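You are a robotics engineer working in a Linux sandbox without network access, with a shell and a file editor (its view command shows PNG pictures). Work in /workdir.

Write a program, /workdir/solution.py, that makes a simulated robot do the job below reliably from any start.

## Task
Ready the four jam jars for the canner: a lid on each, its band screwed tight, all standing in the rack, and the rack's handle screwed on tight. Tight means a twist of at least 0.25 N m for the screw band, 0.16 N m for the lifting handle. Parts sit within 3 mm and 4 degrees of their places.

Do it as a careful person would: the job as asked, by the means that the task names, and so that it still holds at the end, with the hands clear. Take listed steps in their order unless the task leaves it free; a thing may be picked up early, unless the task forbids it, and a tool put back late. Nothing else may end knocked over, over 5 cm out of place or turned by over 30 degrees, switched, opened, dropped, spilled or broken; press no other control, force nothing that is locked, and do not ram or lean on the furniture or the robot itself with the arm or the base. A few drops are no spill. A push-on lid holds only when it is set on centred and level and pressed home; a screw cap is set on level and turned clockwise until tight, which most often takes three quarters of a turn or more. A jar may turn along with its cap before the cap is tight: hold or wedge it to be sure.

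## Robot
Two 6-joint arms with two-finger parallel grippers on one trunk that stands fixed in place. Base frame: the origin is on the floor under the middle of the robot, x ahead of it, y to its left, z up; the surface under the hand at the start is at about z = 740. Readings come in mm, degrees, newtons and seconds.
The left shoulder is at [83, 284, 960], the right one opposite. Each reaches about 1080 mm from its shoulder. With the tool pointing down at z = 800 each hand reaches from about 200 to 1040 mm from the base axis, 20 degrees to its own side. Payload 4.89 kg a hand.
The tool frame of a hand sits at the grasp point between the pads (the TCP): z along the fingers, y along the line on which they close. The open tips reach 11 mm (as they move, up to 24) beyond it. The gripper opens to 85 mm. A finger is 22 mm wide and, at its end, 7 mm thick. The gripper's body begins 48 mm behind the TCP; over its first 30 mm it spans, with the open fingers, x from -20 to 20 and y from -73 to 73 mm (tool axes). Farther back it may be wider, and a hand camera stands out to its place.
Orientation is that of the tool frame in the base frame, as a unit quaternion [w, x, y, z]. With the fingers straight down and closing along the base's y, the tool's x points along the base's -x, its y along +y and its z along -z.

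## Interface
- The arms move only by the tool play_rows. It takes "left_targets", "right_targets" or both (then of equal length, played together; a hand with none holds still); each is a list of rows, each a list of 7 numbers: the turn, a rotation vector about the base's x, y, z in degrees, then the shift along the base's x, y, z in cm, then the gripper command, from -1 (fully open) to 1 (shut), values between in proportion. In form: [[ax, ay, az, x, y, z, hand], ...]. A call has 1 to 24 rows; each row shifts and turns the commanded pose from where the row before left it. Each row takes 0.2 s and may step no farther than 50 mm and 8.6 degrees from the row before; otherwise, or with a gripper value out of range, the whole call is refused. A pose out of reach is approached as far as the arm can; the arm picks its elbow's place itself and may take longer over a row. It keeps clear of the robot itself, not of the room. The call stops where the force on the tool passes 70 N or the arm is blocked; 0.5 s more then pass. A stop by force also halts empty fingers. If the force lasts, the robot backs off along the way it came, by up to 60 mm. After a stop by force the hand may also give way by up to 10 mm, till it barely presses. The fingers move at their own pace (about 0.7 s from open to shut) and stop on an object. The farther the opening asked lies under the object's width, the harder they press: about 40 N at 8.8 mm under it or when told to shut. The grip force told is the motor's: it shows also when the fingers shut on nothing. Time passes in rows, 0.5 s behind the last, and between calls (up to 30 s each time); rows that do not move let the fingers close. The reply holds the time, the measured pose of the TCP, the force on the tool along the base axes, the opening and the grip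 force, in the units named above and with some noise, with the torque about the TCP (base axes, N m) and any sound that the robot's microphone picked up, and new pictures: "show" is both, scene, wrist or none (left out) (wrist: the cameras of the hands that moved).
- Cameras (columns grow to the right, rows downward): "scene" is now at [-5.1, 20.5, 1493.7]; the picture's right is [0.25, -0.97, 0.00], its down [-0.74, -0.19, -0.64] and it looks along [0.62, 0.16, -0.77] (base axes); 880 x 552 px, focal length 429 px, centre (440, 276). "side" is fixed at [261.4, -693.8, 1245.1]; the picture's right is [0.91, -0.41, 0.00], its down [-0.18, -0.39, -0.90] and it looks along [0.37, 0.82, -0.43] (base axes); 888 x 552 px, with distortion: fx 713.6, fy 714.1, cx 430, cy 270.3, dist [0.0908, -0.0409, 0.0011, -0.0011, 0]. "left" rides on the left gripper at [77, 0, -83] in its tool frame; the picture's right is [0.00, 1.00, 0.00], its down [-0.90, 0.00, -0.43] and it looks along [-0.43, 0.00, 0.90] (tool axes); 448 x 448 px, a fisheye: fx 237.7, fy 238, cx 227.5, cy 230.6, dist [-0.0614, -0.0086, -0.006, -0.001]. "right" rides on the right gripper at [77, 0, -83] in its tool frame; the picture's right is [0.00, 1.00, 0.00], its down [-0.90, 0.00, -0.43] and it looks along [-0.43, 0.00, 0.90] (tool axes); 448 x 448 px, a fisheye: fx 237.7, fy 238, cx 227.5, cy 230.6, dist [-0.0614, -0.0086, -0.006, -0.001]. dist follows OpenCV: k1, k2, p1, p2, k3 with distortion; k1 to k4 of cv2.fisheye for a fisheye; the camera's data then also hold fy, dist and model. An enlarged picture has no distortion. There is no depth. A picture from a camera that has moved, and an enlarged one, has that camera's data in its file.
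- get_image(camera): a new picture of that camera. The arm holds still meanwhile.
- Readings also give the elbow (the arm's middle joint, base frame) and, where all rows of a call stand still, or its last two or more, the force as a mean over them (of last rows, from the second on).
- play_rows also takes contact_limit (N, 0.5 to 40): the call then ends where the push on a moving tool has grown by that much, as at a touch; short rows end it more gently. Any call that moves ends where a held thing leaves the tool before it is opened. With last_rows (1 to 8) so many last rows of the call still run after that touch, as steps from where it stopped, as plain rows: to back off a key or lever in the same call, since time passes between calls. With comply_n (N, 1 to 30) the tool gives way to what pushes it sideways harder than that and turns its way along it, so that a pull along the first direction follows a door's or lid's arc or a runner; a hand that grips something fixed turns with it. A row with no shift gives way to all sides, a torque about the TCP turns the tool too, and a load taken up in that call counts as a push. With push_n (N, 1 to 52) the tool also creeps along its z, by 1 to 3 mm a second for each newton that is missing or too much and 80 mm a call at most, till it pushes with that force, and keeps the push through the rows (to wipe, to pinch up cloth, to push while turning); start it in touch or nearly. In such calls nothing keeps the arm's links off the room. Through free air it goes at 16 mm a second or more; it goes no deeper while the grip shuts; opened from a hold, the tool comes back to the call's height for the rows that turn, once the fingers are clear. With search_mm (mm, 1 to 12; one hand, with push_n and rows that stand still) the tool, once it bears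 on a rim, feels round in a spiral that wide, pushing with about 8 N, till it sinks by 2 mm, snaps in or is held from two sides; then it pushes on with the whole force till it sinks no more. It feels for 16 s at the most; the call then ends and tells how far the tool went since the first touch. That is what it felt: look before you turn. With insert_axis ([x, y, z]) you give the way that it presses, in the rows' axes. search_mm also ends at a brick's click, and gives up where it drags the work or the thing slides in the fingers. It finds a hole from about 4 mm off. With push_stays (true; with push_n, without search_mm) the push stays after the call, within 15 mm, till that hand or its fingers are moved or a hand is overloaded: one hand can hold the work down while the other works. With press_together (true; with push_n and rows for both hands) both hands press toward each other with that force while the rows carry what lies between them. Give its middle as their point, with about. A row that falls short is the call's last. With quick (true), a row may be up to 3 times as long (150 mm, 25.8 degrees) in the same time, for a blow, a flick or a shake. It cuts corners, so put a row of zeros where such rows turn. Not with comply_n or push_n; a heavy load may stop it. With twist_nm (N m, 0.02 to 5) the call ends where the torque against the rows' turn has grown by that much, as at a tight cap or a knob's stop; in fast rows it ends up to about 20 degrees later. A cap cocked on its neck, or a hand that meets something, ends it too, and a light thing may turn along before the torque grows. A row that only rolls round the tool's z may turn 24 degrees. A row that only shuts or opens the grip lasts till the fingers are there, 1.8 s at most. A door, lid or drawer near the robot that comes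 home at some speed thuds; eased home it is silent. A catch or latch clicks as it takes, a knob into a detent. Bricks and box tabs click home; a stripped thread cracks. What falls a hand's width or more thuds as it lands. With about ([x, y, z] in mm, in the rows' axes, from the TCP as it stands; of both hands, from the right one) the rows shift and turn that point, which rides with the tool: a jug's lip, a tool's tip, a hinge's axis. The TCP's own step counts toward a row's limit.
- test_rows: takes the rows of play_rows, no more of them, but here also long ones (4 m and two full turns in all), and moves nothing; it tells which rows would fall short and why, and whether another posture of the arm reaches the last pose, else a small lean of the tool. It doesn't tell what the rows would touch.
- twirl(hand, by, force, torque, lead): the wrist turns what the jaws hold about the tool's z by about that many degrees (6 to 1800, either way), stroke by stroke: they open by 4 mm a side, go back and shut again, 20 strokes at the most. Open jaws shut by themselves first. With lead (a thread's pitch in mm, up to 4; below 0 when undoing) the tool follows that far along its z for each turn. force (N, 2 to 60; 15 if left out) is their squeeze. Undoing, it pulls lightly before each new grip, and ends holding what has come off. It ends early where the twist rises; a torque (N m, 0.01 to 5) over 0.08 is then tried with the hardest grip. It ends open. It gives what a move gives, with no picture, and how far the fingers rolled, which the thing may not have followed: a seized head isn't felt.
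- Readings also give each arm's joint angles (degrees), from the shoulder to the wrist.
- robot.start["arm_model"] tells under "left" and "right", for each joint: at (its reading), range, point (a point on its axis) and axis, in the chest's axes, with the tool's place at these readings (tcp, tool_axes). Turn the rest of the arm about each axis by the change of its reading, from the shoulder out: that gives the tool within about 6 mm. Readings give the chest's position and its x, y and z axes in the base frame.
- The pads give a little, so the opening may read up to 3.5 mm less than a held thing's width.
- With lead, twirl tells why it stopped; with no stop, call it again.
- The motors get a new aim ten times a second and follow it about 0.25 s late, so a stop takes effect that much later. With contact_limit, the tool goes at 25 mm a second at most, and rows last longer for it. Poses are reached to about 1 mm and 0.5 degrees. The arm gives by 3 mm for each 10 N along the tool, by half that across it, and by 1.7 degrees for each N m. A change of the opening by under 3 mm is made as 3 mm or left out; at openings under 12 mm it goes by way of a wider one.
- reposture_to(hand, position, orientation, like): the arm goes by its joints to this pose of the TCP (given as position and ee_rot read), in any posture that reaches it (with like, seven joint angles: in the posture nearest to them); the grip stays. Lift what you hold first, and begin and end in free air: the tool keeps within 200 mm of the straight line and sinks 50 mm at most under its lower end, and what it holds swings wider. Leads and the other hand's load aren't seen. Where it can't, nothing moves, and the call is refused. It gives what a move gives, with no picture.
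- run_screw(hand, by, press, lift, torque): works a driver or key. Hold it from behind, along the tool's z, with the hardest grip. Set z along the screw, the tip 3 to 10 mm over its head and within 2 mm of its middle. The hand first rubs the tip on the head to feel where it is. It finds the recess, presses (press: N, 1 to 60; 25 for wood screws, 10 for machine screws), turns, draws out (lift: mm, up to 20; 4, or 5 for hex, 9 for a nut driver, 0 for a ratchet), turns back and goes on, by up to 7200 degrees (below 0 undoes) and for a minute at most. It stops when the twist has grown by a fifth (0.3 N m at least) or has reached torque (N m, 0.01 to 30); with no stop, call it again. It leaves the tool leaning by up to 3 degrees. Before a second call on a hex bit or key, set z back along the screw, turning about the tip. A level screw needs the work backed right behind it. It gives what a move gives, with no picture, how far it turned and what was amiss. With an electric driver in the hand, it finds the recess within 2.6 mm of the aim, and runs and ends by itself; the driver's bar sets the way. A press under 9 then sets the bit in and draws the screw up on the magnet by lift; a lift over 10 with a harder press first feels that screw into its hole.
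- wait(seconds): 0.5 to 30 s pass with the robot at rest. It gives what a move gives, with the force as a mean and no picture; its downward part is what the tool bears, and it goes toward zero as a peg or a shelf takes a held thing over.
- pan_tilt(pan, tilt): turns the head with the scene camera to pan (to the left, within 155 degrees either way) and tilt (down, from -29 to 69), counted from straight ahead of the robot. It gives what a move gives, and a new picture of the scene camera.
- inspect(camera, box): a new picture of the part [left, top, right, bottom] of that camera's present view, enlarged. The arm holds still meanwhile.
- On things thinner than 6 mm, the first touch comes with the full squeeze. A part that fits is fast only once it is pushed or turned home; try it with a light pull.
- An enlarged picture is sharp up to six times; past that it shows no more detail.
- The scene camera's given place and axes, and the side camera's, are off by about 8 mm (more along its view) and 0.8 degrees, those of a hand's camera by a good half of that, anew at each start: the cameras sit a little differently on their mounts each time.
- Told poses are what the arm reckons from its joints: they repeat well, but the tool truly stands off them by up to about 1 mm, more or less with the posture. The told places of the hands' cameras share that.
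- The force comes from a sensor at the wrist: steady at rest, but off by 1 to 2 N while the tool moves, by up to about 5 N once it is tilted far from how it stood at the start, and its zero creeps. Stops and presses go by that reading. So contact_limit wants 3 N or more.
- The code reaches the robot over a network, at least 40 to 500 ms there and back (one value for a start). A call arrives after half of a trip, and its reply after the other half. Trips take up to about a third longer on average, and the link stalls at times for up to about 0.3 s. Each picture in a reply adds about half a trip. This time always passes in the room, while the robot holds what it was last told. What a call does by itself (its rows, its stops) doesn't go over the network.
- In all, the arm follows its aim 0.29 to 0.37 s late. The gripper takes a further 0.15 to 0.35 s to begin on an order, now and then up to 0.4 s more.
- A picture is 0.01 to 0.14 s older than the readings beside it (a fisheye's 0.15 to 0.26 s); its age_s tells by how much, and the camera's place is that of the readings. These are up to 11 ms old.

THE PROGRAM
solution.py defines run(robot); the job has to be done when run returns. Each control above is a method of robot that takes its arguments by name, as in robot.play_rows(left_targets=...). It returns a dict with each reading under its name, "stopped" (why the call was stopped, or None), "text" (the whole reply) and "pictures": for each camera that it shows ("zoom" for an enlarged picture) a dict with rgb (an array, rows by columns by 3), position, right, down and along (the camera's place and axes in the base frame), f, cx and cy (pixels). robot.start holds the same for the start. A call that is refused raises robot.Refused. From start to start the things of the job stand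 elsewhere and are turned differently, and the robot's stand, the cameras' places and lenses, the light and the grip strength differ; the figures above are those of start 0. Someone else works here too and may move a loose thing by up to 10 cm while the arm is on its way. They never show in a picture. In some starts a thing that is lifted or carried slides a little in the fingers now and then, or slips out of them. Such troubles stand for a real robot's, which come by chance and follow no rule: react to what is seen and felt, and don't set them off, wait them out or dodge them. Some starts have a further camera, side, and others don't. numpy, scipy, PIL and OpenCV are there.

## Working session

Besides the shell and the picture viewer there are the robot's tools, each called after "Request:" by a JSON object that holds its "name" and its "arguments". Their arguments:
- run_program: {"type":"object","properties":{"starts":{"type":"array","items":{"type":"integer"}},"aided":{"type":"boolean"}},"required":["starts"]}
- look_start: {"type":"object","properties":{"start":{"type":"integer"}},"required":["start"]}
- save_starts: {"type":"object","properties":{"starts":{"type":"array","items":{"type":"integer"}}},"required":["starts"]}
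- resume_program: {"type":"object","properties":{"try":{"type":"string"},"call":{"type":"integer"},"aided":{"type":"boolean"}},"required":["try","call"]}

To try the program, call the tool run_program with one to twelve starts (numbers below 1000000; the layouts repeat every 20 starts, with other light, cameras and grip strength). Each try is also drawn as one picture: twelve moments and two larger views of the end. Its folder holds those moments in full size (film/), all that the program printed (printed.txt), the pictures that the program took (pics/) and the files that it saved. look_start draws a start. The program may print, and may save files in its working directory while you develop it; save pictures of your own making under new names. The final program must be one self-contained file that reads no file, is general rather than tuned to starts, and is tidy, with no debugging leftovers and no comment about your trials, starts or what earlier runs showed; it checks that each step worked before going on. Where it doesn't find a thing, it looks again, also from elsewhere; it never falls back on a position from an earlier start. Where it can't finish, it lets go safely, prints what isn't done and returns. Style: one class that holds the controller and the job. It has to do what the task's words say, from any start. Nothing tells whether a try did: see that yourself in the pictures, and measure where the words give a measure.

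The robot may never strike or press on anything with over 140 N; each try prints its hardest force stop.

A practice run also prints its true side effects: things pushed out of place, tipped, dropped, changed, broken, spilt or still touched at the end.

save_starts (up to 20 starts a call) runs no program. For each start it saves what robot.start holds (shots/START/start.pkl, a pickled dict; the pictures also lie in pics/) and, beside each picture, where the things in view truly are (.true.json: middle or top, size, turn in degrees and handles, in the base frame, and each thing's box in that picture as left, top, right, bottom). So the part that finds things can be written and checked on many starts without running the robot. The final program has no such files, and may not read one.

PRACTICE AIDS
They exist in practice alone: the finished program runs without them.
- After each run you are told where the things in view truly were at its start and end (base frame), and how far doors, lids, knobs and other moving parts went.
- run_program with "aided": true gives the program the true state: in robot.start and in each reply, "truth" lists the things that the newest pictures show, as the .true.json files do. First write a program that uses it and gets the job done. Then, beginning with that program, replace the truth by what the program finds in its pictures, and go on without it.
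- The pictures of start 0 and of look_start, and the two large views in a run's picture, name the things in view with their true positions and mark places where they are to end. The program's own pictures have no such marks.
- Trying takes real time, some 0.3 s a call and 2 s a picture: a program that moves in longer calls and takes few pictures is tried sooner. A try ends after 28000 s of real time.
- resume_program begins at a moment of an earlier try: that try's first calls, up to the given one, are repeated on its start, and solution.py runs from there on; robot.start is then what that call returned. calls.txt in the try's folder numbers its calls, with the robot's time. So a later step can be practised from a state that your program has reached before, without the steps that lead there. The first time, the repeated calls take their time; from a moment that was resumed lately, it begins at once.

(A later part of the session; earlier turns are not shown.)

View /workdir/tmp/a.png

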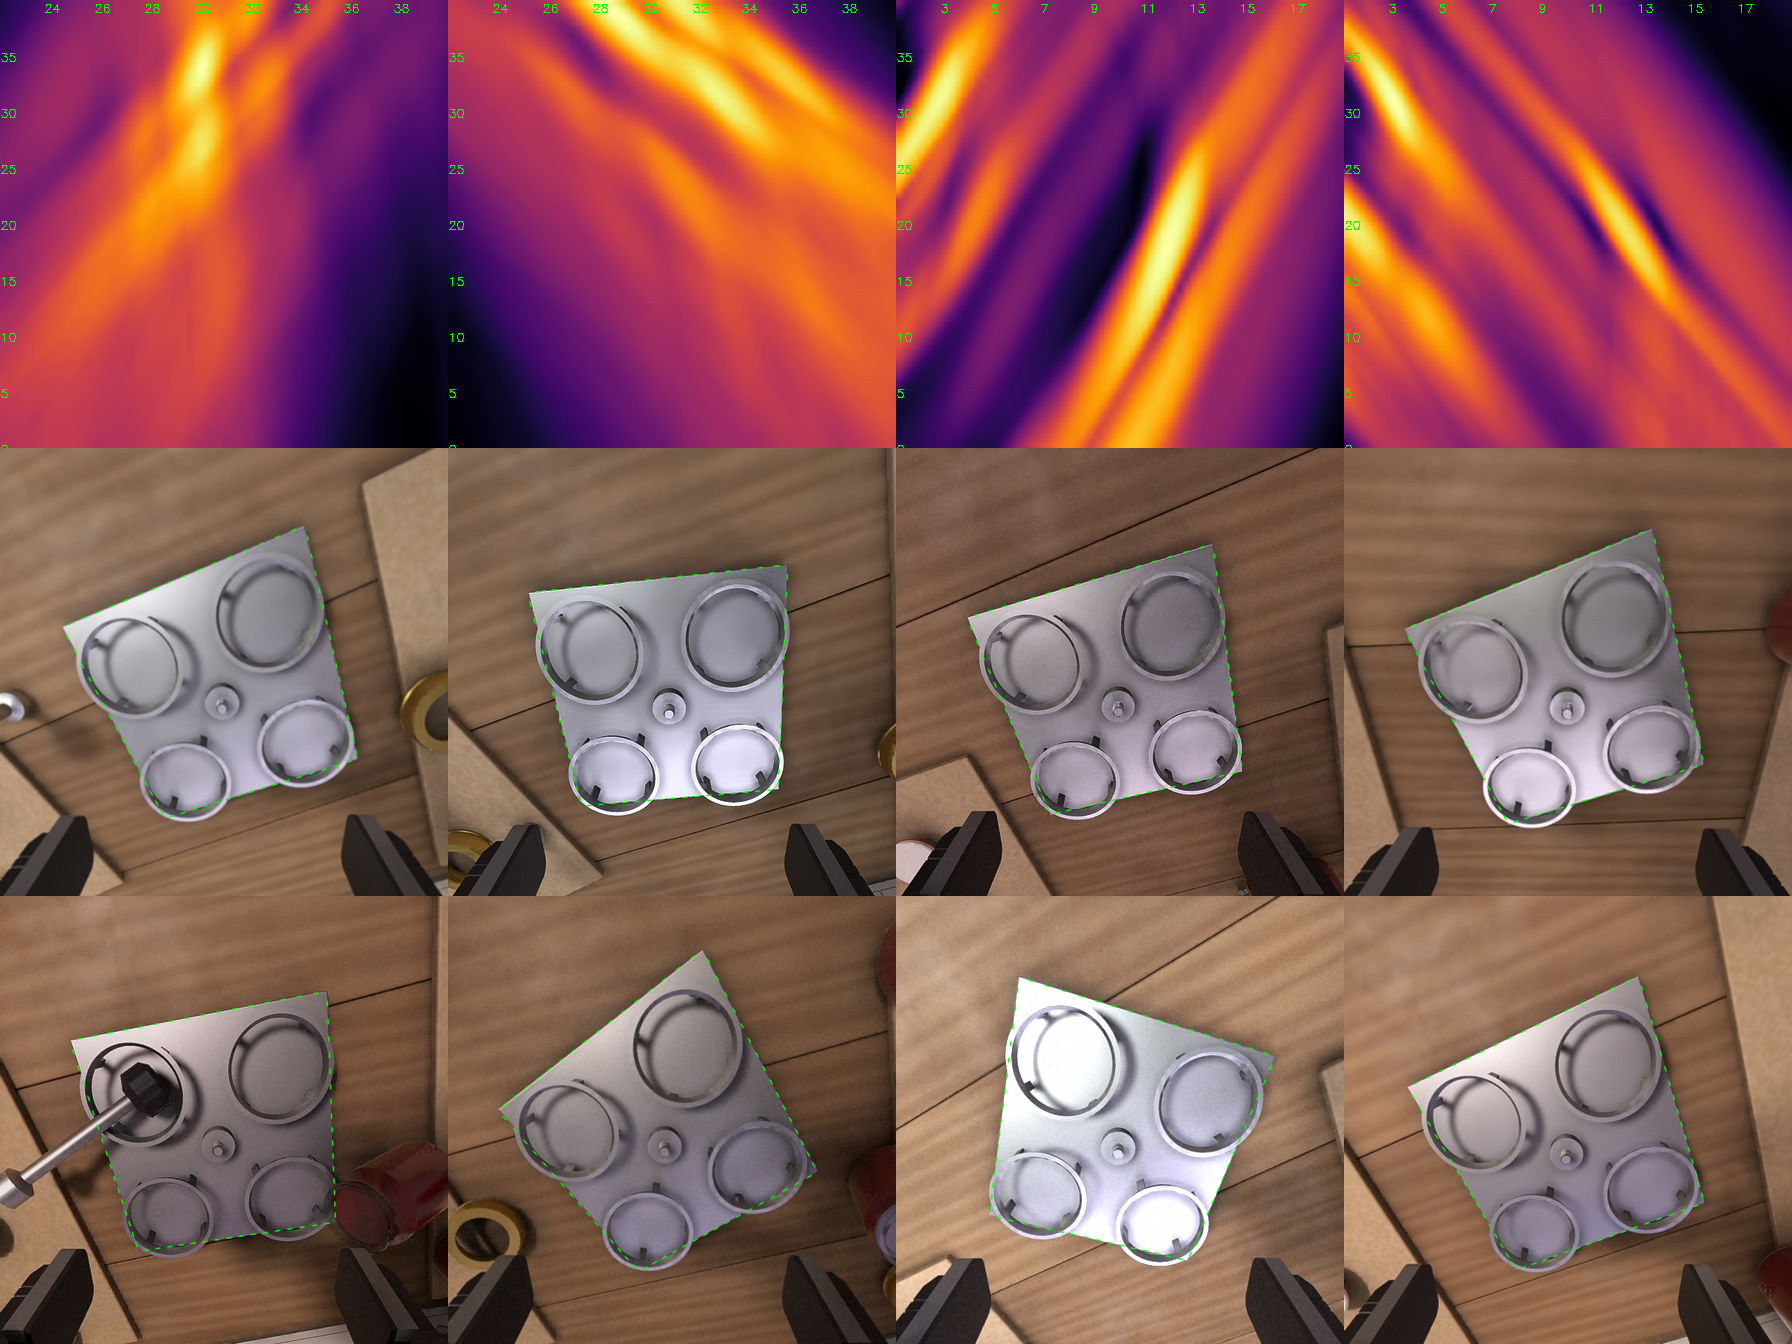

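```bash
cd /workdir; ls; ls dev; wc -l dev/p*.py
```

```text
dev
pics
runs
shots
solution.py
start0
tmp
base.py
c1.py
c10.py
c11.py
c12.py
c13.py
c2.py
c3.py
c4.py
c5.py
c6.py
c7.py
c8.py
c9.py
ds.py
e1.py
e2.py
e3.py
e4.py
e5.py
e6.py
e7.py
e8.py
lib.py
mont.py
o.py
p0.py
p1.py
p2.py
p3.py
p4.py
v.py
v2.py
v3.py
   73 dev/p0.py
   26 dev/p1.py
   83 dev/p2.py
  237 dev/p3.py
  141 dev/p4.py
  560 total
```

```bash
cd /workdir; cat dev/p0.py dev/p1.py dev/p2.py
```

```text
"""Ready four jam jars for the canner with two arms.

Each jar is stood on a free spot of the table, gets its lid and its band, is held by one hand
while the other screws the band tight, and is then stood in the rack. The rack's handle goes on
last. Everything is found with the hand cameras. Lengths are in mm, angles in degrees.
"""
from types import SimpleNamespace as Record

import cv2
import numpy as np
from scipy import ndimage
from scipy.optimize import least_squares
from scipy.spatial.transform import Rotation

TABLE = 740.0                       # height of the table top
BOARD = 9.0                         # thickness of the boards on it
UP = np.array([0.0, 0.0, 1.0])
DOWN = np.diag([-1.0, 1.0, -1.0])   # the tool with its fingers straight down
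HANDS = ("left", "right")


# ---------------------------------------------------------------- geometry

def unit(v):
    v = np.asarray(v, float)
    return v / (np.linalg.norm(v, axis=-1, keepdims=True) + 1e-12)


def turn(vector):
    """The matrix of a rotation vector."""
    return Rotation.from_rotvec(vector, degrees=True).as_matrix()


def turn_vector(matrix):
    return Rotation.from_matrix(matrix).as_rotvec(degrees=True)


def angle_between(a, b):
    return np.degrees(np.arccos(np.clip(np.sum(unit(a) * unit(b), -1), -1, 1)))


def wrap(angle):
    return (angle + 180) % 360 - 180


def heading(angle):
    """Level unit vectors at these angles from the base's x."""
    a = np.radians(angle)
    return np.stack([np.cos(a), np.sin(a), np.zeros_like(a)], -1)


def across(axis):
    """Two unit vectors that make a right-handed frame with the axis."""
    first = unit(np.cross(np.where(np.abs(axis[..., 1:2]) < 0.9, [0, 1.0, 0], [-1.0, 0, 0]), axis))
    return first, np.cross(axis, first)


def align(a, b):
    """The shortest rotation that takes direction a to direction b."""
    return turn(unit(np.cross(a, b)) * angle_between(a, b))


def down(yaw):
    return turn(UP * yaw) @ DOWN


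def ramp(value, low, high):
    return np.clip((value - low) / (high - low), 0, 1)


def level_distance(a, b):
    return np.linalg.norm(np.asarray(a)[..., :2] - np.asarray(b)[..., :2], axis=-1)


# ---------------------------------------------------------------- the gripper's shape

def tip_reach(width):
    """How far the fingertips stand beyond the TCP at this opening."""
    return np.sqrt(57.15 ** 2 - (width / 2 - 5.4) ** 2) - 32.4


def gripper_boxes(width):
    """The hand as boxes (low corner, high corner) in its tool frame, fingers first."""
    tip, half = tip_reach(width), width / 2
    boxes = []
    for side in (-1, 1):
        for x, inner, outer, z0, z1 in ((11, half, half + 8, tip - 6, tip),
                                        (11, half, half + 15, tip - 39, tip - 6),
                                        (14, half + 4, half + 34, tip - 62, tip - 39)):
            y0, y1 = sorted((side * inner, side * outer))
            boxes.append(((-x, y0, z0), (x, y1, z1)))
    boxes += [((-19, -72, -96), (19, 72, -48)), ((-38, -38, -200), (38, 38, -96)),
              ((-56, -22, -126), (-33, 22, -88)), ((38, -16, -122), (99, 16, -86))]
    return np.array(boxes, float)


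def box_corners(box):
    return np.array([[box[i, 0], box[j, 1], box[k, 2]] for i in (0, 1) for j in (0, 1) for k in (0, 1)])


# ---------------------------------------------------------------- pictures

def project(view, points):
    """Pixel columns and rows of points of the base frame."""
    v = (points - view.place) @ view.axes.T
    x, y, z = v[..., 0], v[..., 1], v[..., 2]
    if view.dist is None:
        scale = 1 / np.maximum(z, 1.0)
    else:
        radius = np.hypot(x, y) + 1e-9
        theta = np.minimum(np.arctan2(radius, z), 1.3)
        k, t = view.dist, theta * theta
        scale = theta * (1 + t * (k[0] + t * (k[1] + t * (k[2] + t * k[3])))) / radius
    return np.stack([x * scale, y * scale], -1) * view.focal + view.centre


def sample(image, pixels):
    """The image's values at these pixels; zero outside."""
    flat = pixels.reshape(-1, 2).astype(np.float32)
    count = len(flat)
    flat = np.concatenate([flat, np.zeros((-count % 512, 2), np.float32)]).reshape(-1, 512, 2)
    values = cv2.remap(image, flat, None, cv2.INTER_LINEAR, borderMode=cv2.BORDER_CONSTANT)
    return values.reshape(-1, *image.shape[2:])[:count].reshape(pixels.shape[:-1] + image.shape[2:])


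def mount(view, fix):
    """Correct the told place and axes of a view's camera by a turn and a shift in its own frame."""
    view.axes = turn(fix[:3]).T @ view.told_axes
    view.place = view.told_place + fix[3:] @ view.told_axes


def make_view(picture, hand, tool, width, fix, wood=None):
    """A hand camera's picture with its geometry, the part free of fingers, and its colours."""
    u, _, vt = np.linalg.svd(np.array([picture["right"], picture["down"], picture["along"]], float))
    fisheye = picture.get("model") == "fisheye"
    view = Record(hand=hand, told_axes=u @ vt, told_place=np.array(picture["position"], float),
                  focal=np.array([picture["f"], picture.get("fy", picture["f"])]),
                  centre=np.array([picture["cx"], picture["cy"]]) - 0.5,
                  dist=np.array(picture["dist"]) if fisheye else None, edges={})
    mount(view, fix)
    rgb = picture["rgb"].astype(np.float32)
    free = np.ones(rgb.shape[:2], np.uint8)
    if fisheye:
        rows, columns = np.indices(free.shape)
        free[np.hypot(columns - view.centre[0], rows - view.centre[1]) > 0.93 * view.focal[0]] = 0
    for box in gripper_boxes(width)[:7] + np.array([[-1.5], [1.5]]):
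        cuts = np.linspace(box[0, 1], box[1, 1], 2 + int((box[1, 1] - box[0, 1]) // 20))
        for box[0, 1], box[1, 1] in zip(cuts, cuts[1:]):
            pixels = np.clip(project(view, tool.place + box_corners(box) @ tool.axes.T), -9000, 9000)
            cv2.fillConvexPoly(free, cv2.convexHull(pixels.astype(np.int32)), 0)
    view.free = free.astype(np.float32)
    grain = max(0.7, view.focal[0] / 900)
    view.smooth = cv2.GaussianBlur(rgb, (0, 0), grain)
    light = np.log(view.smooth + 8)
    view.tones = np.dstack([light.mean(2), light[..., 0] - light[..., 2],
                            2 * light[..., 1] - light[..., 0] - light[..., 2]])
    if wood is None:
        tones = view.tones[free > 0]
        tones = tones[(tones[:, 1] > 0.2) & (np.abs(tones[:, 2]) < 0.2)]
        wood = np.median(tones[tones[:, 0] >= np.median(tones[:, 0])], 0) if len(tones) else np.zeros(3)
    view.wood = wood
    bright, warm, hue = np.moveaxis(view.tones - wood.astype(np.float32), -1, 0)
    red, gold = ramp(-hue, 0.10, 0.30), ramp(hue, 0.05, 0.17) * ramp(warm, -0.25, -0.1)
    grey = ramp(-warm, 0.14, 0.26) * (1 - red) * (1 - gold)
    planes = dict(red=red, gold=gold, grey=grey, white=grey * ramp(bright, -0.25, 0.05),
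                  dark=grey * ramp(-bright, 0.3, 0.65),
                  wood=(1 - red) * (1 - gold) * (1 - grey) * ramp(bright, -1.3, -0.9),
                  pale=ramp(-warm, -0.2, 0.03))
    view.colours = {name: (plane * view.free).astype(np.float32) for name, plane in planes.items()}
    return view


def vote(views, colour, points):
    """The share of the views that show this colour at each point; near views count for more."""
    total, weight = 0.0, 1e-9
    for view in views:
        pixels = project(view, points)
        nearness = (300 / np.linalg.norm(points - view.place, axis=-1)) ** 2
        total = total + nearness * sample(view.colours[colour], pixels)
        weight = weight + nearness * sample(view.free, pixels)
    return total / (weight + 0.15)
```

```bash
cd /workdir; cat dev/p3.py
```

```text
# ---------------------------------------------------------------- the shapes of the things

# Round things about their middle. Their solids are cylinders along the axis: radius, from, to.
# Their circles show as edges: radius, height, the way that their outside faces along the axis
# (0 for a hole), how much they count, and whether the thing's colour ends there.
SHAPES = {
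    "jar": Record(colour="red", solids=[(23, -41, -34), (27.8, -34, 21), (24.2, 21, 33.5)],
                  circles=[(23, -41, -1, 0.7, 0), (27.8, -34, -1, 1, 1), (27.8, 21, 1, 1, 1), (24.2, 33.5, 1, 1, 1),
                           (24.2, 41, 1, 0.6, 0), (20, 40, 0, 0.4, 0)]),
    "lid": Record(colour="white", solids=[(24.3, 2, 4.3)], circles=[(24.3, 4.3, 1, 1, 1), (24.3, 2, -1, 1, 1)]),
    "band": Record(colour="gold", solids=[(28.5, -8.5, 4), (27.3, 4, 9)],
                   circles=[(27.3, 9, 1, 1, 1), (28.6, -8.5, -1, 1, 1), (19.4, 9, 0, 1.5, 1), (25.5, -8.5, 0, 1, 0)]),
    "handle": Record(colour="grey", solids=[(15.8, 44, 58.5), (5, -46, 44), (11, -61.5, -46)],
                     circles=[(15.8, 58.5, 1, 1, 1), (15.8, 44, -1, 1, 1), (11, -46, 1, 1, 1), (11, -61.5, -1, 1, 1)]),
    "rack": Record(colour="grey"),
}
RACK_HALF, RACK_PLATE, RING_OFFSET, RING_RADIUS, RING_TOP = 85.0, 8.0, 45.0, 32.0, 33.0


def round_outline(shape, centres, axes, eye):
    """Edge points of round things seen from the eye: places, tangents, outward normals, lengths."""
    towards = eye - centres
    eye_height = np.sum(towards * axes, -1, keepdims=True)
    radial = towards - eye_height * axes
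    eye_radius = np.linalg.norm(radial, axis=-1, keepdims=True) + 1e-6
    first = unit(radial + 1e-6 * across(axes)[0])
    frame = np.stack([first, np.cross(axes, first), axes], 1)
    parts = []
    for radius, height, facing, weight, painted in shape.circles:
        count = int(radius * 0.6) + 9
        phi = (np.arange(count) + 0.5) * 2 * np.pi / count + 0 * eye_radius
        cos, sin, one = np.cos(phi), np.sin(phi), np.ones_like(phi)
        outward = (cos, sin, facing * one) if facing else (-cos, -sin, 0 * one)
        parts.append((radius * cos, radius * sin, height * one, -sin, cos, 0 * one, *outward,
                      weight * 2 * np.pi * radius / count * one, painted * one))
    for radius, low, high in shape.solids:
        count = int((high - low) / 8) + 1
        height = low + (np.arange(count) + 0.5) * (high - low) / count + 0 * eye_radius
        one = np.ones_like(height)
        cos = np.minimum(radius / eye_radius, 1) * one
        for sin in (np.sqrt(1 - cos ** 2), -np.sqrt(1 - cos ** 2)):
            parts.append((radius * cos, radius * sin, height, 0 * one, 0 * one, one, cos, sin, 0 * one,
                          (high - low) / count * (cos < 1), one))
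    table = np.concatenate([np.stack(part, -1) for part in parts], 1)
    x, y, z, length = table[..., 0], table[..., 1], table[..., 2], table[..., 9]
    dx, dy, dz = eye_radius - x, -y, eye_height - z + 1e-9
    nearest = -(x * dx + y * dy) / (dx * dx + dy * dy + 1e-9)
    for radius, low, high in shape.solids:
        a, b = (low + 0.05 - z) / dz, (high - 0.05 - z) / dz
        enter, leave = np.maximum(np.minimum(a, b), 0), np.maximum(a, b)
        t = np.clip(nearest, enter, leave)
        length = length * ~((leave > enter) & (np.hypot(x + t * dx, y + t * dy) < radius - 0.02))
    return (centres[:, None] + table[..., :3] @ frame, table[..., 3:6] @ frame, table[..., 6:9] @ frame,
            length, table[..., 10])


def rack_outline(centres, axes, eye):
    """The same for the rack's plate; its centre lies on the table and its axis along a side."""
    rows = []
    for quarter in range(4):
        out, along = heading(90 * quarter), heading(90 * quarter + 90)
        for step in np.linspace(-78, 78, 16):
            rows.append([*(RACK_HALF * out + step * along), *along, *out])
    table = np.array(rows)
    frame = np.stack([axes, np.cross(UP, axes), UP + 0 * axes], 1)
    points, tangents, normals = (table[:, i:i + 3] @ frame for i in (0, 3, 6))
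    points = points + centres[:, None]
    far_side = np.sum(normals * (eye - points), -1) < 0
    return points + RACK_PLATE * far_side[..., None] * UP, tangents, normals, 10.0, 1.0


def outline(kind, centres, axes, view):
    """A thing's edges in a picture: pixels, outward normals there, their lengths, and the places."""
    if kind == "rack":
        points, tangents, normals, length, painted = rack_outline(centres, axes, view.place)
    else:
        points, tangents, normals, length, painted = round_outline(SHAPES[kind], centres, axes, view.place)
    pixels = project(view, points)
    step = project(view, points + tangents) - pixels
    sight = unit(points - view.place)
    side = np.cross(tangents, sight)
    sign = np.sign(np.sum(side * normals, -1))[..., None]
    outward = unit(np.stack([step[..., 1], -step[..., 0]], -1)) * sign
    return Record(points=points, pixels=pixels, outward=outward, painted=painted,
                  length=length * np.linalg.norm(side, axis=-1))


# ---------------------------------------------------------------- fitting shapes to pictures

SLIDE = np.eye(6)[:2]
SHIFT = np.eye(6)[:3]
SLIDE_AND_TURN = np.eye(6)[[0, 1, 5]] * [1, 1, 1, 1, 1, 0.6]


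def any_way(thing):
    """The five ways in which a round thing can move, as rows of a shift and a turn."""
    lever = 2.0 if thing.kind != "handle" else 1.0
    return np.vstack([SHIFT, np.hstack([np.zeros((2, 3)), lever * np.array(across(thing.axis))])])


def moved(thing, ways, amounts):
    """Centres and axes of the thing after these amounts of each way to move."""
    motion = np.atleast_2d(amounts) @ ways
    return thing.centre + motion[:, :3], unit(thing.axis + np.cross(np.radians(motion[:, 3:]), thing.axis))


def pose(kind, centre, axis=UP, score=0.0):
    return Record(kind=kind, centre=np.array(centre, float), axis=unit(axis), score=score)


def pixels_per_mm(view, point):
    return view.focal[0] / np.linalg.norm(point - view.place)


def edge_image(view, colour, blur):
    """Per pixel: the doubled angle of any edge, and the way in which the colour fades."""
    blur = 2 ** (round(2 * np.log2(max(blur, 0.7))) / 2)
    if (colour, blur) not in view.edges:
        inner = cv2.erode(view.free, np.ones((5, 5)))
        tones = cv2.GaussianBlur(view.tones, (0, 0), max(0.3, 0.3 * blur))
        gx, gy = (cv2.Sobel(tones, -1, *d) / 8 for d in ((1, 0), (0, 1)))
        floor = (0.035 / max(1, 0.4 * blur)) ** 2
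        norm = inner / ((gx * gx + gy * gy).sum(2) + floor)
        paint = cv2.GaussianBlur(view.colours[colour], (0, 0), 0.7)
        planes = [(gx * gx - gy * gy).sum(2) * norm, 2 * (gx * gy).sum(2) * norm]
        planes += [-cv2.Sobel(paint, -1, *d) / 8 * inner * 2.5 * np.hypot(blur, 1) for d in ((1, 0), (0, 1))]
        view.edges[colour, blur] = cv2.GaussianBlur(np.dstack(planes).astype(np.float32), (0, 0), blur)
    return view.edges[colour, blur]


def likeness(kind, centres, axes, views, blur):
    """How well each pose matches the edges and the colour in the views, at a blur given in mm."""
    total = 0.0
    for view in views:
        line = outline(kind, centres, axes, view)
        found = sample(edge_image(view, SHAPES[kind].colour, blur * pixels_per_mm(view, centres[0])), line.pixels)
        nx, ny = line.outward[..., 0], line.outward[..., 1]
        edge = (nx * nx - ny * ny) * found[..., 0] + 2 * nx * ny * found[..., 1]
        paint = nx * found[..., 2] + ny * found[..., 3]
        total = total + np.sum(line.length * (edge + line.painted * paint), 1) / np.sqrt(line.length.sum(1) * 300)
    return total / len(views)


def search(thing, views, ways, spread, finest=0.8):
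    """The best pose near a guess, by drawing poses from an ever narrower cloud."""
    random = np.random.default_rng(0)
    count = 40 + 24 * len(ways)
    while True:
        blur = max(0.45 * spread, finest)
        amounts = random.normal(0, spread, (count, len(ways)))
        amounts[0] = 0
        scores = likeness(thing.kind, *moved(thing, ways, amounts), views, blur)
        best = np.argsort(-scores)[:count // 16]
        (centre,), (axis,) = moved(thing, ways, np.average(amounts[best], 0, np.arange(len(best), 0, -1) ** 2))
        thing = pose(thing.kind, centre, axis, scores[best[0]])
        spread *= 0.72
        if spread < finest:
            return thing


def measure(thing, view, reach):
    """For each visible point of the outline, the sharpest edge within reach and its weight."""
    line = outline(thing.kind, thing.centre[None], thing.axis[None], view)
    pixels, normal, length, points = line.pixels[0], line.outward[0], line.length[0], line.points[0]
    use = (length > 0) & (sample(view.free, pixels) > 0.99)
    if not use.any():
        return None
    pixels, normal, scale = pixels[use], normal[use], pixels_per_mm(view, thing.centre)
    offsets = np.linspace(-1.3, 1.3, 21) * max(reach * scale, 1.5)
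    sideways = normal[:, None, ::-1] * [1, -1] * max(1.0, scale)
    line = pixels[:, None] + offsets[:, None] * normal[:, None]
    strip = sum(sample(view.smooth, line + k * sideways) for k in (-1, 0, 1)) / 3
    change = np.linalg.norm(np.gradient(strip, offsets, axis=1), axis=-1)
    change *= (sample(view.free, line) > 0.99) / (strip.mean((1, 2))[:, None] + 30)
    peak = 1 + np.argmax((change * np.exp(-0.5 * np.linspace(-1.2, 1.2, 21) ** 2))[:, 1:-1], 1)
    before, at, after = (change[np.arange(len(peak)), peak + k] for k in (-1, 0, 1))
    bend = np.minimum(before - 2 * at + after, -1e-9)
    gap = offsets[peak] + np.clip((before - after) / (2 * bend), -1.5, 1.5) * (offsets[1] - offsets[0])
    full = length[use] * min(scale, 3)
    return Record(view=view, arms=points[use] - thing.centre, normal=normal, scale=scale, full=full.sum(),
                  target=pixels + gap[:, None] * normal,
                  weight=full * ramp(at - np.percentile(change, 25, axis=1), 0.012, 0.06))


def gaps(edges, points):
    """How far (mm) the measured edges lie outside these points."""
    return np.sum((edges.target - project(edges.view, points)) * edges.normal, -1) / edges.scale


def snap(thing, views, ways, reaches=(2.5, 1.5, 1.0)):
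    """Polish a pose by pulling its outline onto the edges; its score is the share that fits."""
    steps = 0.1 * np.vstack([np.zeros(6), ways])[:, None]
    for reach in reaches:
        found = [edges for edges in (measure(thing, view, reach) for view in views) if edges]
        if not found:
            return pose(thing.kind, thing.centre, thing.axis)
        table = np.hstack([gaps(e, thing.centre + e.arms + steps[..., :3] + np.cross(np.radians(steps[..., 3:]), e.arms))
                           for e in found])
        gap, slope, weight = table[0], 10 * (table[0] - table[1:]), np.concatenate([e.weight for e in found])
        amounts = np.zeros(len(ways))
        for _ in range(6):
            trust = weight / (1 + ((gap - amounts @ slope) / (0.5 * reach)) ** 2)
            amounts = np.linalg.solve((slope * trust) @ slope.T + 0.5 * np.eye(len(ways)), slope @ (trust * gap))
        (centre,), (axis,) = moved(thing, ways, amounts)
        thing = pose(thing.kind, centre, axis, trust.sum() / sum(e.full for e in found))
    return thing


def sees(view, point, radius):
    """The share of a level disc about the point that the view shows."""
    return sample(view.free, project(view, point + radius * heading(np.arange(0, 360, 30)))).mean()


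def calibrate(views, things, slack=20):
    """The turn and shift of a hand camera on its mount with which its views agree on level things."""
    sightings = []
    for index, thing in enumerate(things):
        for view in views:
            if sees(view, thing.centre, 32) > 0.99 and np.linalg.norm(thing.centre - view.place) < 450:
                found = search(search(thing, [view], SLIDE, 7, 2), [view], SHIFT, 3)
                if found.score > 0.6:
                    sightings.append((index, measure(snap(found, [view], SHIFT), view, 1.2)))
    sightings = [(index, edges) for index, edges in sightings if edges]

    def errors(x):
        places = np.array([thing.centre for thing in things]) + x[7:].reshape(-1, 2) @ np.eye(3)[:2]
        for view in views:
            mount(view, x[:6])
        misses = [(gaps(e, places[index] + e.arms) - x[6] / e.scale) * np.sqrt(e.weight / 30) / 0.3
                  for index, e in sightings]
        return np.concatenate([*misses, x[:3] / 0.5, x[3:6] / [4, 4, 8], x[6:7], x[7:] / slack])

    result = least_squares(errors, np.zeros(7 + 2 * len(things)), loss="soft_l1", f_scale=0.7)
    errors(result.x)
    return result.x[:6], sightings, result
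```

```bash
cd /workdir; cat dev/p4.py; cat dev/lib.py dev/ds.py
```

```text
# ---------------------------------------------------------------- finding things

CELL = 4.0                          # side of a cell of the maps of the table
ROOM = (np.array([100.0, -750.0]), np.array([1400.0, 1000.0]))


def grid(low, high, z=TABLE):
    xs, ys = (np.arange(a, b, CELL) for a, b in zip(low, high))
    return np.stack([*np.meshgrid(xs, ys, indexing="ij"), np.full((len(xs), len(ys)), z)], -1)


def ring_mean(plane, inner, outer):
    """The mean of a map over a ring about each cell."""
    steps = np.arange(-int(outer / CELL), int(outer / CELL) + 1) * CELL
    radius = np.hypot(*np.meshgrid(steps, steps))
    kernel = ((radius >= inner) & (radius <= outer)).astype(np.float32)
    return cv2.filter2D(plane.astype(np.float32), -1, kernel / kernel.sum(), borderType=cv2.BORDER_REPLICATE)


def peaks(score, least, spacing):
    """The cells at which the score is highest within the spacing, best first."""
    top = (score >= ndimage.maximum_filter(score, 2 * int(spacing / CELL) + 1)) & (score > least)
    return sorted(zip(*np.nonzero(top)), key=lambda cell: -score[cell])


def rectangles(plane, size, rim, yaws, least):
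    """Rectangles that are brighter in a map than what lies round them: cell, yaw and score of each."""
    steps = np.arange(-1, 1.001, 1 / int(0.75 * max(size) / CELL + 5)) * int(0.75 * max(size) / CELL + 5) * CELL
    offsets = np.stack(np.meshgrid(steps, steps, indexing="ij"), -1)
    scores = []
    for yaw in yaws:
        depth = np.min(np.array(size) / 2 - np.abs(offsets @ turn(UP * yaw)[:2, :2]), -1)
        inside, outside = ((depth > 0) & (depth < rim)), ((depth < 0) & (depth > -16))
        kernel = inside / inside.sum() - outside / outside.sum()
        scores.append(cv2.filter2D(plane.astype(np.float32), -1, kernel, borderType=cv2.BORDER_REPLICATE))
    best, which = np.max(scores, 0), np.argmax(scores, 0)
    return [(cell, yaws[which[cell]], best[cell]) for cell in peaks(best, least, 0.7 * min(size))]


def best_views(views, point, radius, count):
    """The nearest of the views that show most of what is round the point."""
    worth = [sees(view, point, radius) ** 2 * pixels_per_mm(view, point) for view in views]
    return [views[i] for i in np.argsort(worth)[::-1][:count] if worth[i] > 0.3 * max(worth)]


def lowest(kind, axis):
    """How far below its middle a round thing reaches with this axis."""
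    solids = SHAPES[kind].solids + [(20, -5, 2)] * (kind == "lid")
    return max(radius * np.hypot(*axis[:2]) - height * axis[2] for radius, *ends in solids for height in ends)


def sightings(kind, views, low, high):
    """Places between two corners where the views' colours hint at a thing of this kind, best first."""
    def share(colour, height):
        return vote(views, colour, grid(low, high, TABLE + height))

    if kind == "rack":
        found = rectangles(share("grey", 8), (2 * RACK_HALF,) * 2, 60, np.arange(0, 90, 5), 0.35)
        return [pose(kind, grid(low, high)[cell], heading(yaw), score) for cell, yaw, score in found]
    if kind == "jar":
        red = share("red", 40)
        layers = {40: ring_mean(red, 0, 24) - 1.2 * ring_mean(red, 52, 64)}
    elif kind == "band":
        gold = share("gold", 22)
        layers = {17: ring_mean(gold, 19, 29) - 0.3 * ring_mean(gold, 0, 10) - ring_mean(gold, 38, 48)}
    elif kind == "lid":
        layers = {height - 5: ring_mean(share("white", height), 0, 20) - ring_mean(share("grey", height), 30, 40)
                  for height in (14, 31)}
    else:
        darks = {height: share("dark", height) for height in (24, 110)}
        layers = {height: ring_mean(dark, 0, 12) - ring_mean(dark, 24, 34) for height, dark in darks.items()}
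    found = [pose(kind, grid(low, high, TABLE + height)[cell], UP, score[cell])
             for height, score in layers.items() for cell in peaks(score, 0.17, 24)]
    return sorted(found, key=lambda thing: -thing.score)


def attitudes(hint):
    """The ways in which a thing that was sighted might stand, lean or lie."""
    kind = hint.kind
    tilts = {"jar": (0, 17, 35, 60, 90), "band": (0, 15, 180), "lid": (0,),
             "handle": (0,) if hint.centre[2] > TABLE + 60 else (75, 88, 100, 112)}[kind]
    guesses = []
    for tilt in tilts:
        count = int(1 + (36 if kind == "handle" else 18) * np.sin(np.radians(tilt)) + 4 * (0 < tilt < 180))
        for azimuth in np.arange(count) * 360 / count:
            axis = np.sin(np.radians(tilt)) * heading(azimuth) + np.cos(np.radians(tilt)) * UP
            centre = hint.centre + axis * {"jar": 5, "handle": -51}.get(kind, 0)
            if kind in ("jar", "band"):
                centre[2] = TABLE + BOARD / 2 + lowest(kind, axis)
            guesses.append(pose(kind, centre, axis))
    return guesses


def recognise(hint, views):
    """The pose that best explains a sighting."""
    views = best_views(views, hint.centre, 90 if hint.kind == "rack" else 40, 5)
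    if not views:
        return pose(hint.kind, hint.centre, hint.axis)
    if hint.kind == "rack":
        return search(hint, views, SLIDE_AND_TURN, 5)
    guesses = attitudes(hint)
    shifts = np.random.default_rng(0).normal(0, 5, (12, 3)) * [1, 1, 0.6]
    for guess in guesses:
        scores = likeness(guess.kind, guess.centre + shifts, guess.axis + 0 * shifts, views, 3.0)
        guess.centre, guess.score = guess.centre + shifts[np.argmax(scores)], scores.max()
    chosen = []
    for guess in sorted(guesses, key=lambda thing: -thing.score):
        if len(chosen) < 3 and all(angle_between(guess.axis, other.axis) > 30 for other in chosen):
            chosen.append(guess)
    if guesses[0] not in chosen[:0]:
        chosen.append(guesses[0])
    return max((search(guess, views, any_way(guess), 5) for guess in chosen), key=lambda thing: thing.score)


def map_room(views):
    """Where the table is bare, and how high the boards, the walls and the standing card are."""
    cells = grid(*ROOM)
    wood = vote(views, "wood", cells)
    labels, _ = ndimage.label(ndimage.distance_transform_edt(ring_mean(wood, 0, 6) > 0.6) * CELL > 20)
    core = labels == 1 + np.argmax(np.bincount(labels.ravel())[1:])
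    grown = ndimage.distance_transform_edt(~np.pad(core, 40)) * CELL < 150
    table = ndimage.distance_transform_edt(grown)[40:-40, 40:-40] * CELL > 130
    height = np.where(table, TABLE, 0.0)
    pale = vote(views, "pale", cells + BOARD * UP)
    pale = np.where(wood > 0.6, pale, np.median(pale[core]) + 0.15)
    bare = table & (wood > 0.6)
    for cell, yaw, _ in rectangles(pale, (320, 345), 16, np.arange(0, 180, 3), 0.1)[:2]:
        depth = np.min([160, 172.5] - np.abs((cells - cells[cell])[..., :2] @ turn(UP * yaw)[:2, :2]), -1)
        height[depth > 0] = TABLE + BOARD
        bare &= np.abs(depth) > 3
    # What is not table and has table before it, seen from the robot, is a wall or a leaning card.
    grey = vote(views, "grey", cells) > 0.4
    behind = ~table & (np.cumsum(table, 0) > 0)
    beside = ~table & ~table.any(0) & (grey.sum(0) > 25)
    back = np.percentile([len(column) - np.argmax(column[::-1]) for column in table.T if column.any()], 75)
    depth = np.cumsum(behind, 0) * CELL
    height = np.where(behind, TABLE + 1.5 * depth, height)
    height[behind & (np.arange(len(cells)) > back)[:, None] | beside] = 2000
    return Record(cells=cells, table=table, bare=bare, height=height, wood=wood)

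import sys,os,time; sys.path.insert(0,'/workdir/dev')
from ds import *
for f in ('p0','p1','p2','p3','p4','p5'):
    if os.path.exists(f'/workdir/dev/{f}.py'): exec(compile(open(f'/workdir/dev/{f}.py').read(),f+'.py','exec'))
np.set_printoptions(precision=2,suppress=True,linewidth=200)
def tool_of(r,h):
    q=r[h+'_ee_rot']; return Record(place=np.array(r[h+'_position']),axes=Rotation.from_quat([q[1],q[2],q[3],q[0]]).as_matrix())
def mk(r,h,cam=None,fix=None,wood=None):
    v=make_view(r['pictures'][cam or h],h,tool_of(r,h),r[h+'_grip_width'],np.zeros(6) if fix is None else fix[h],wood); v.rgb=r['pictures'][cam or h]['rgb']; return v
def survey_views(log,fix=None): return [mk(r,h,fix=fix) for t,r in log if t=='survey' for h in HANDS]
def save(ims,n,name='a'):
    ims=list(ims)
    while len(ims)%n: ims.append(0*ims[0])
    cv2.imwrite(f'/workdir/tmp/{name}.png',np.vstack([np.hstack(ims[i:i+n]) for i in range(0,len(ims),n)]))
KIND={'jam jar':'jar','jar lid':'lid','screw band':'band','lifting handle':'handle','canning rack':'rack'}
def draw(v,th,k=1,col=(0,255,0),im=None):
    if im is None: im=cv2.resize(v.rgb[:,:,::-1],None,fx=k,fy=k,interpolation=cv2.INTER_CUBIC)
    L=outline(th.kind,th.centre[None],th.axis[None],v); px,o,l=L.pixels,L.outward,L.length
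    for u,n,w in zip(px[0],o[0],l[0]):
        if w>0:
            u=(u+.5)*k-.5; t=n[::-1]*[1,-1]*2.5
            cv2.line(im,tuple(((u-t)*16).astype(int)),tuple(((u+t)*16).astype(int)),col,1,cv2.LINE_AA,4)
    return im
FIX=pickle.load(open('/workdir/tmp/fix.pkl','rb'))
import pickle,glob,numpy as np
from scipy.spatial.transform import Rotation as Rot
def load(s):
    d=glob.glob(f'/workdir/runs/*_start{s}/log.pkl')[-1]
    log=pickle.load(open(d,'rb'))
    T={}
    for t,r in log:
        for x in r['truth']: T[x['name'],tuple(x['centre'])]=x
    return log,list(T.values())
STARTS=[101,102,105,106,107,109,110,111,112,117,118,123]
```

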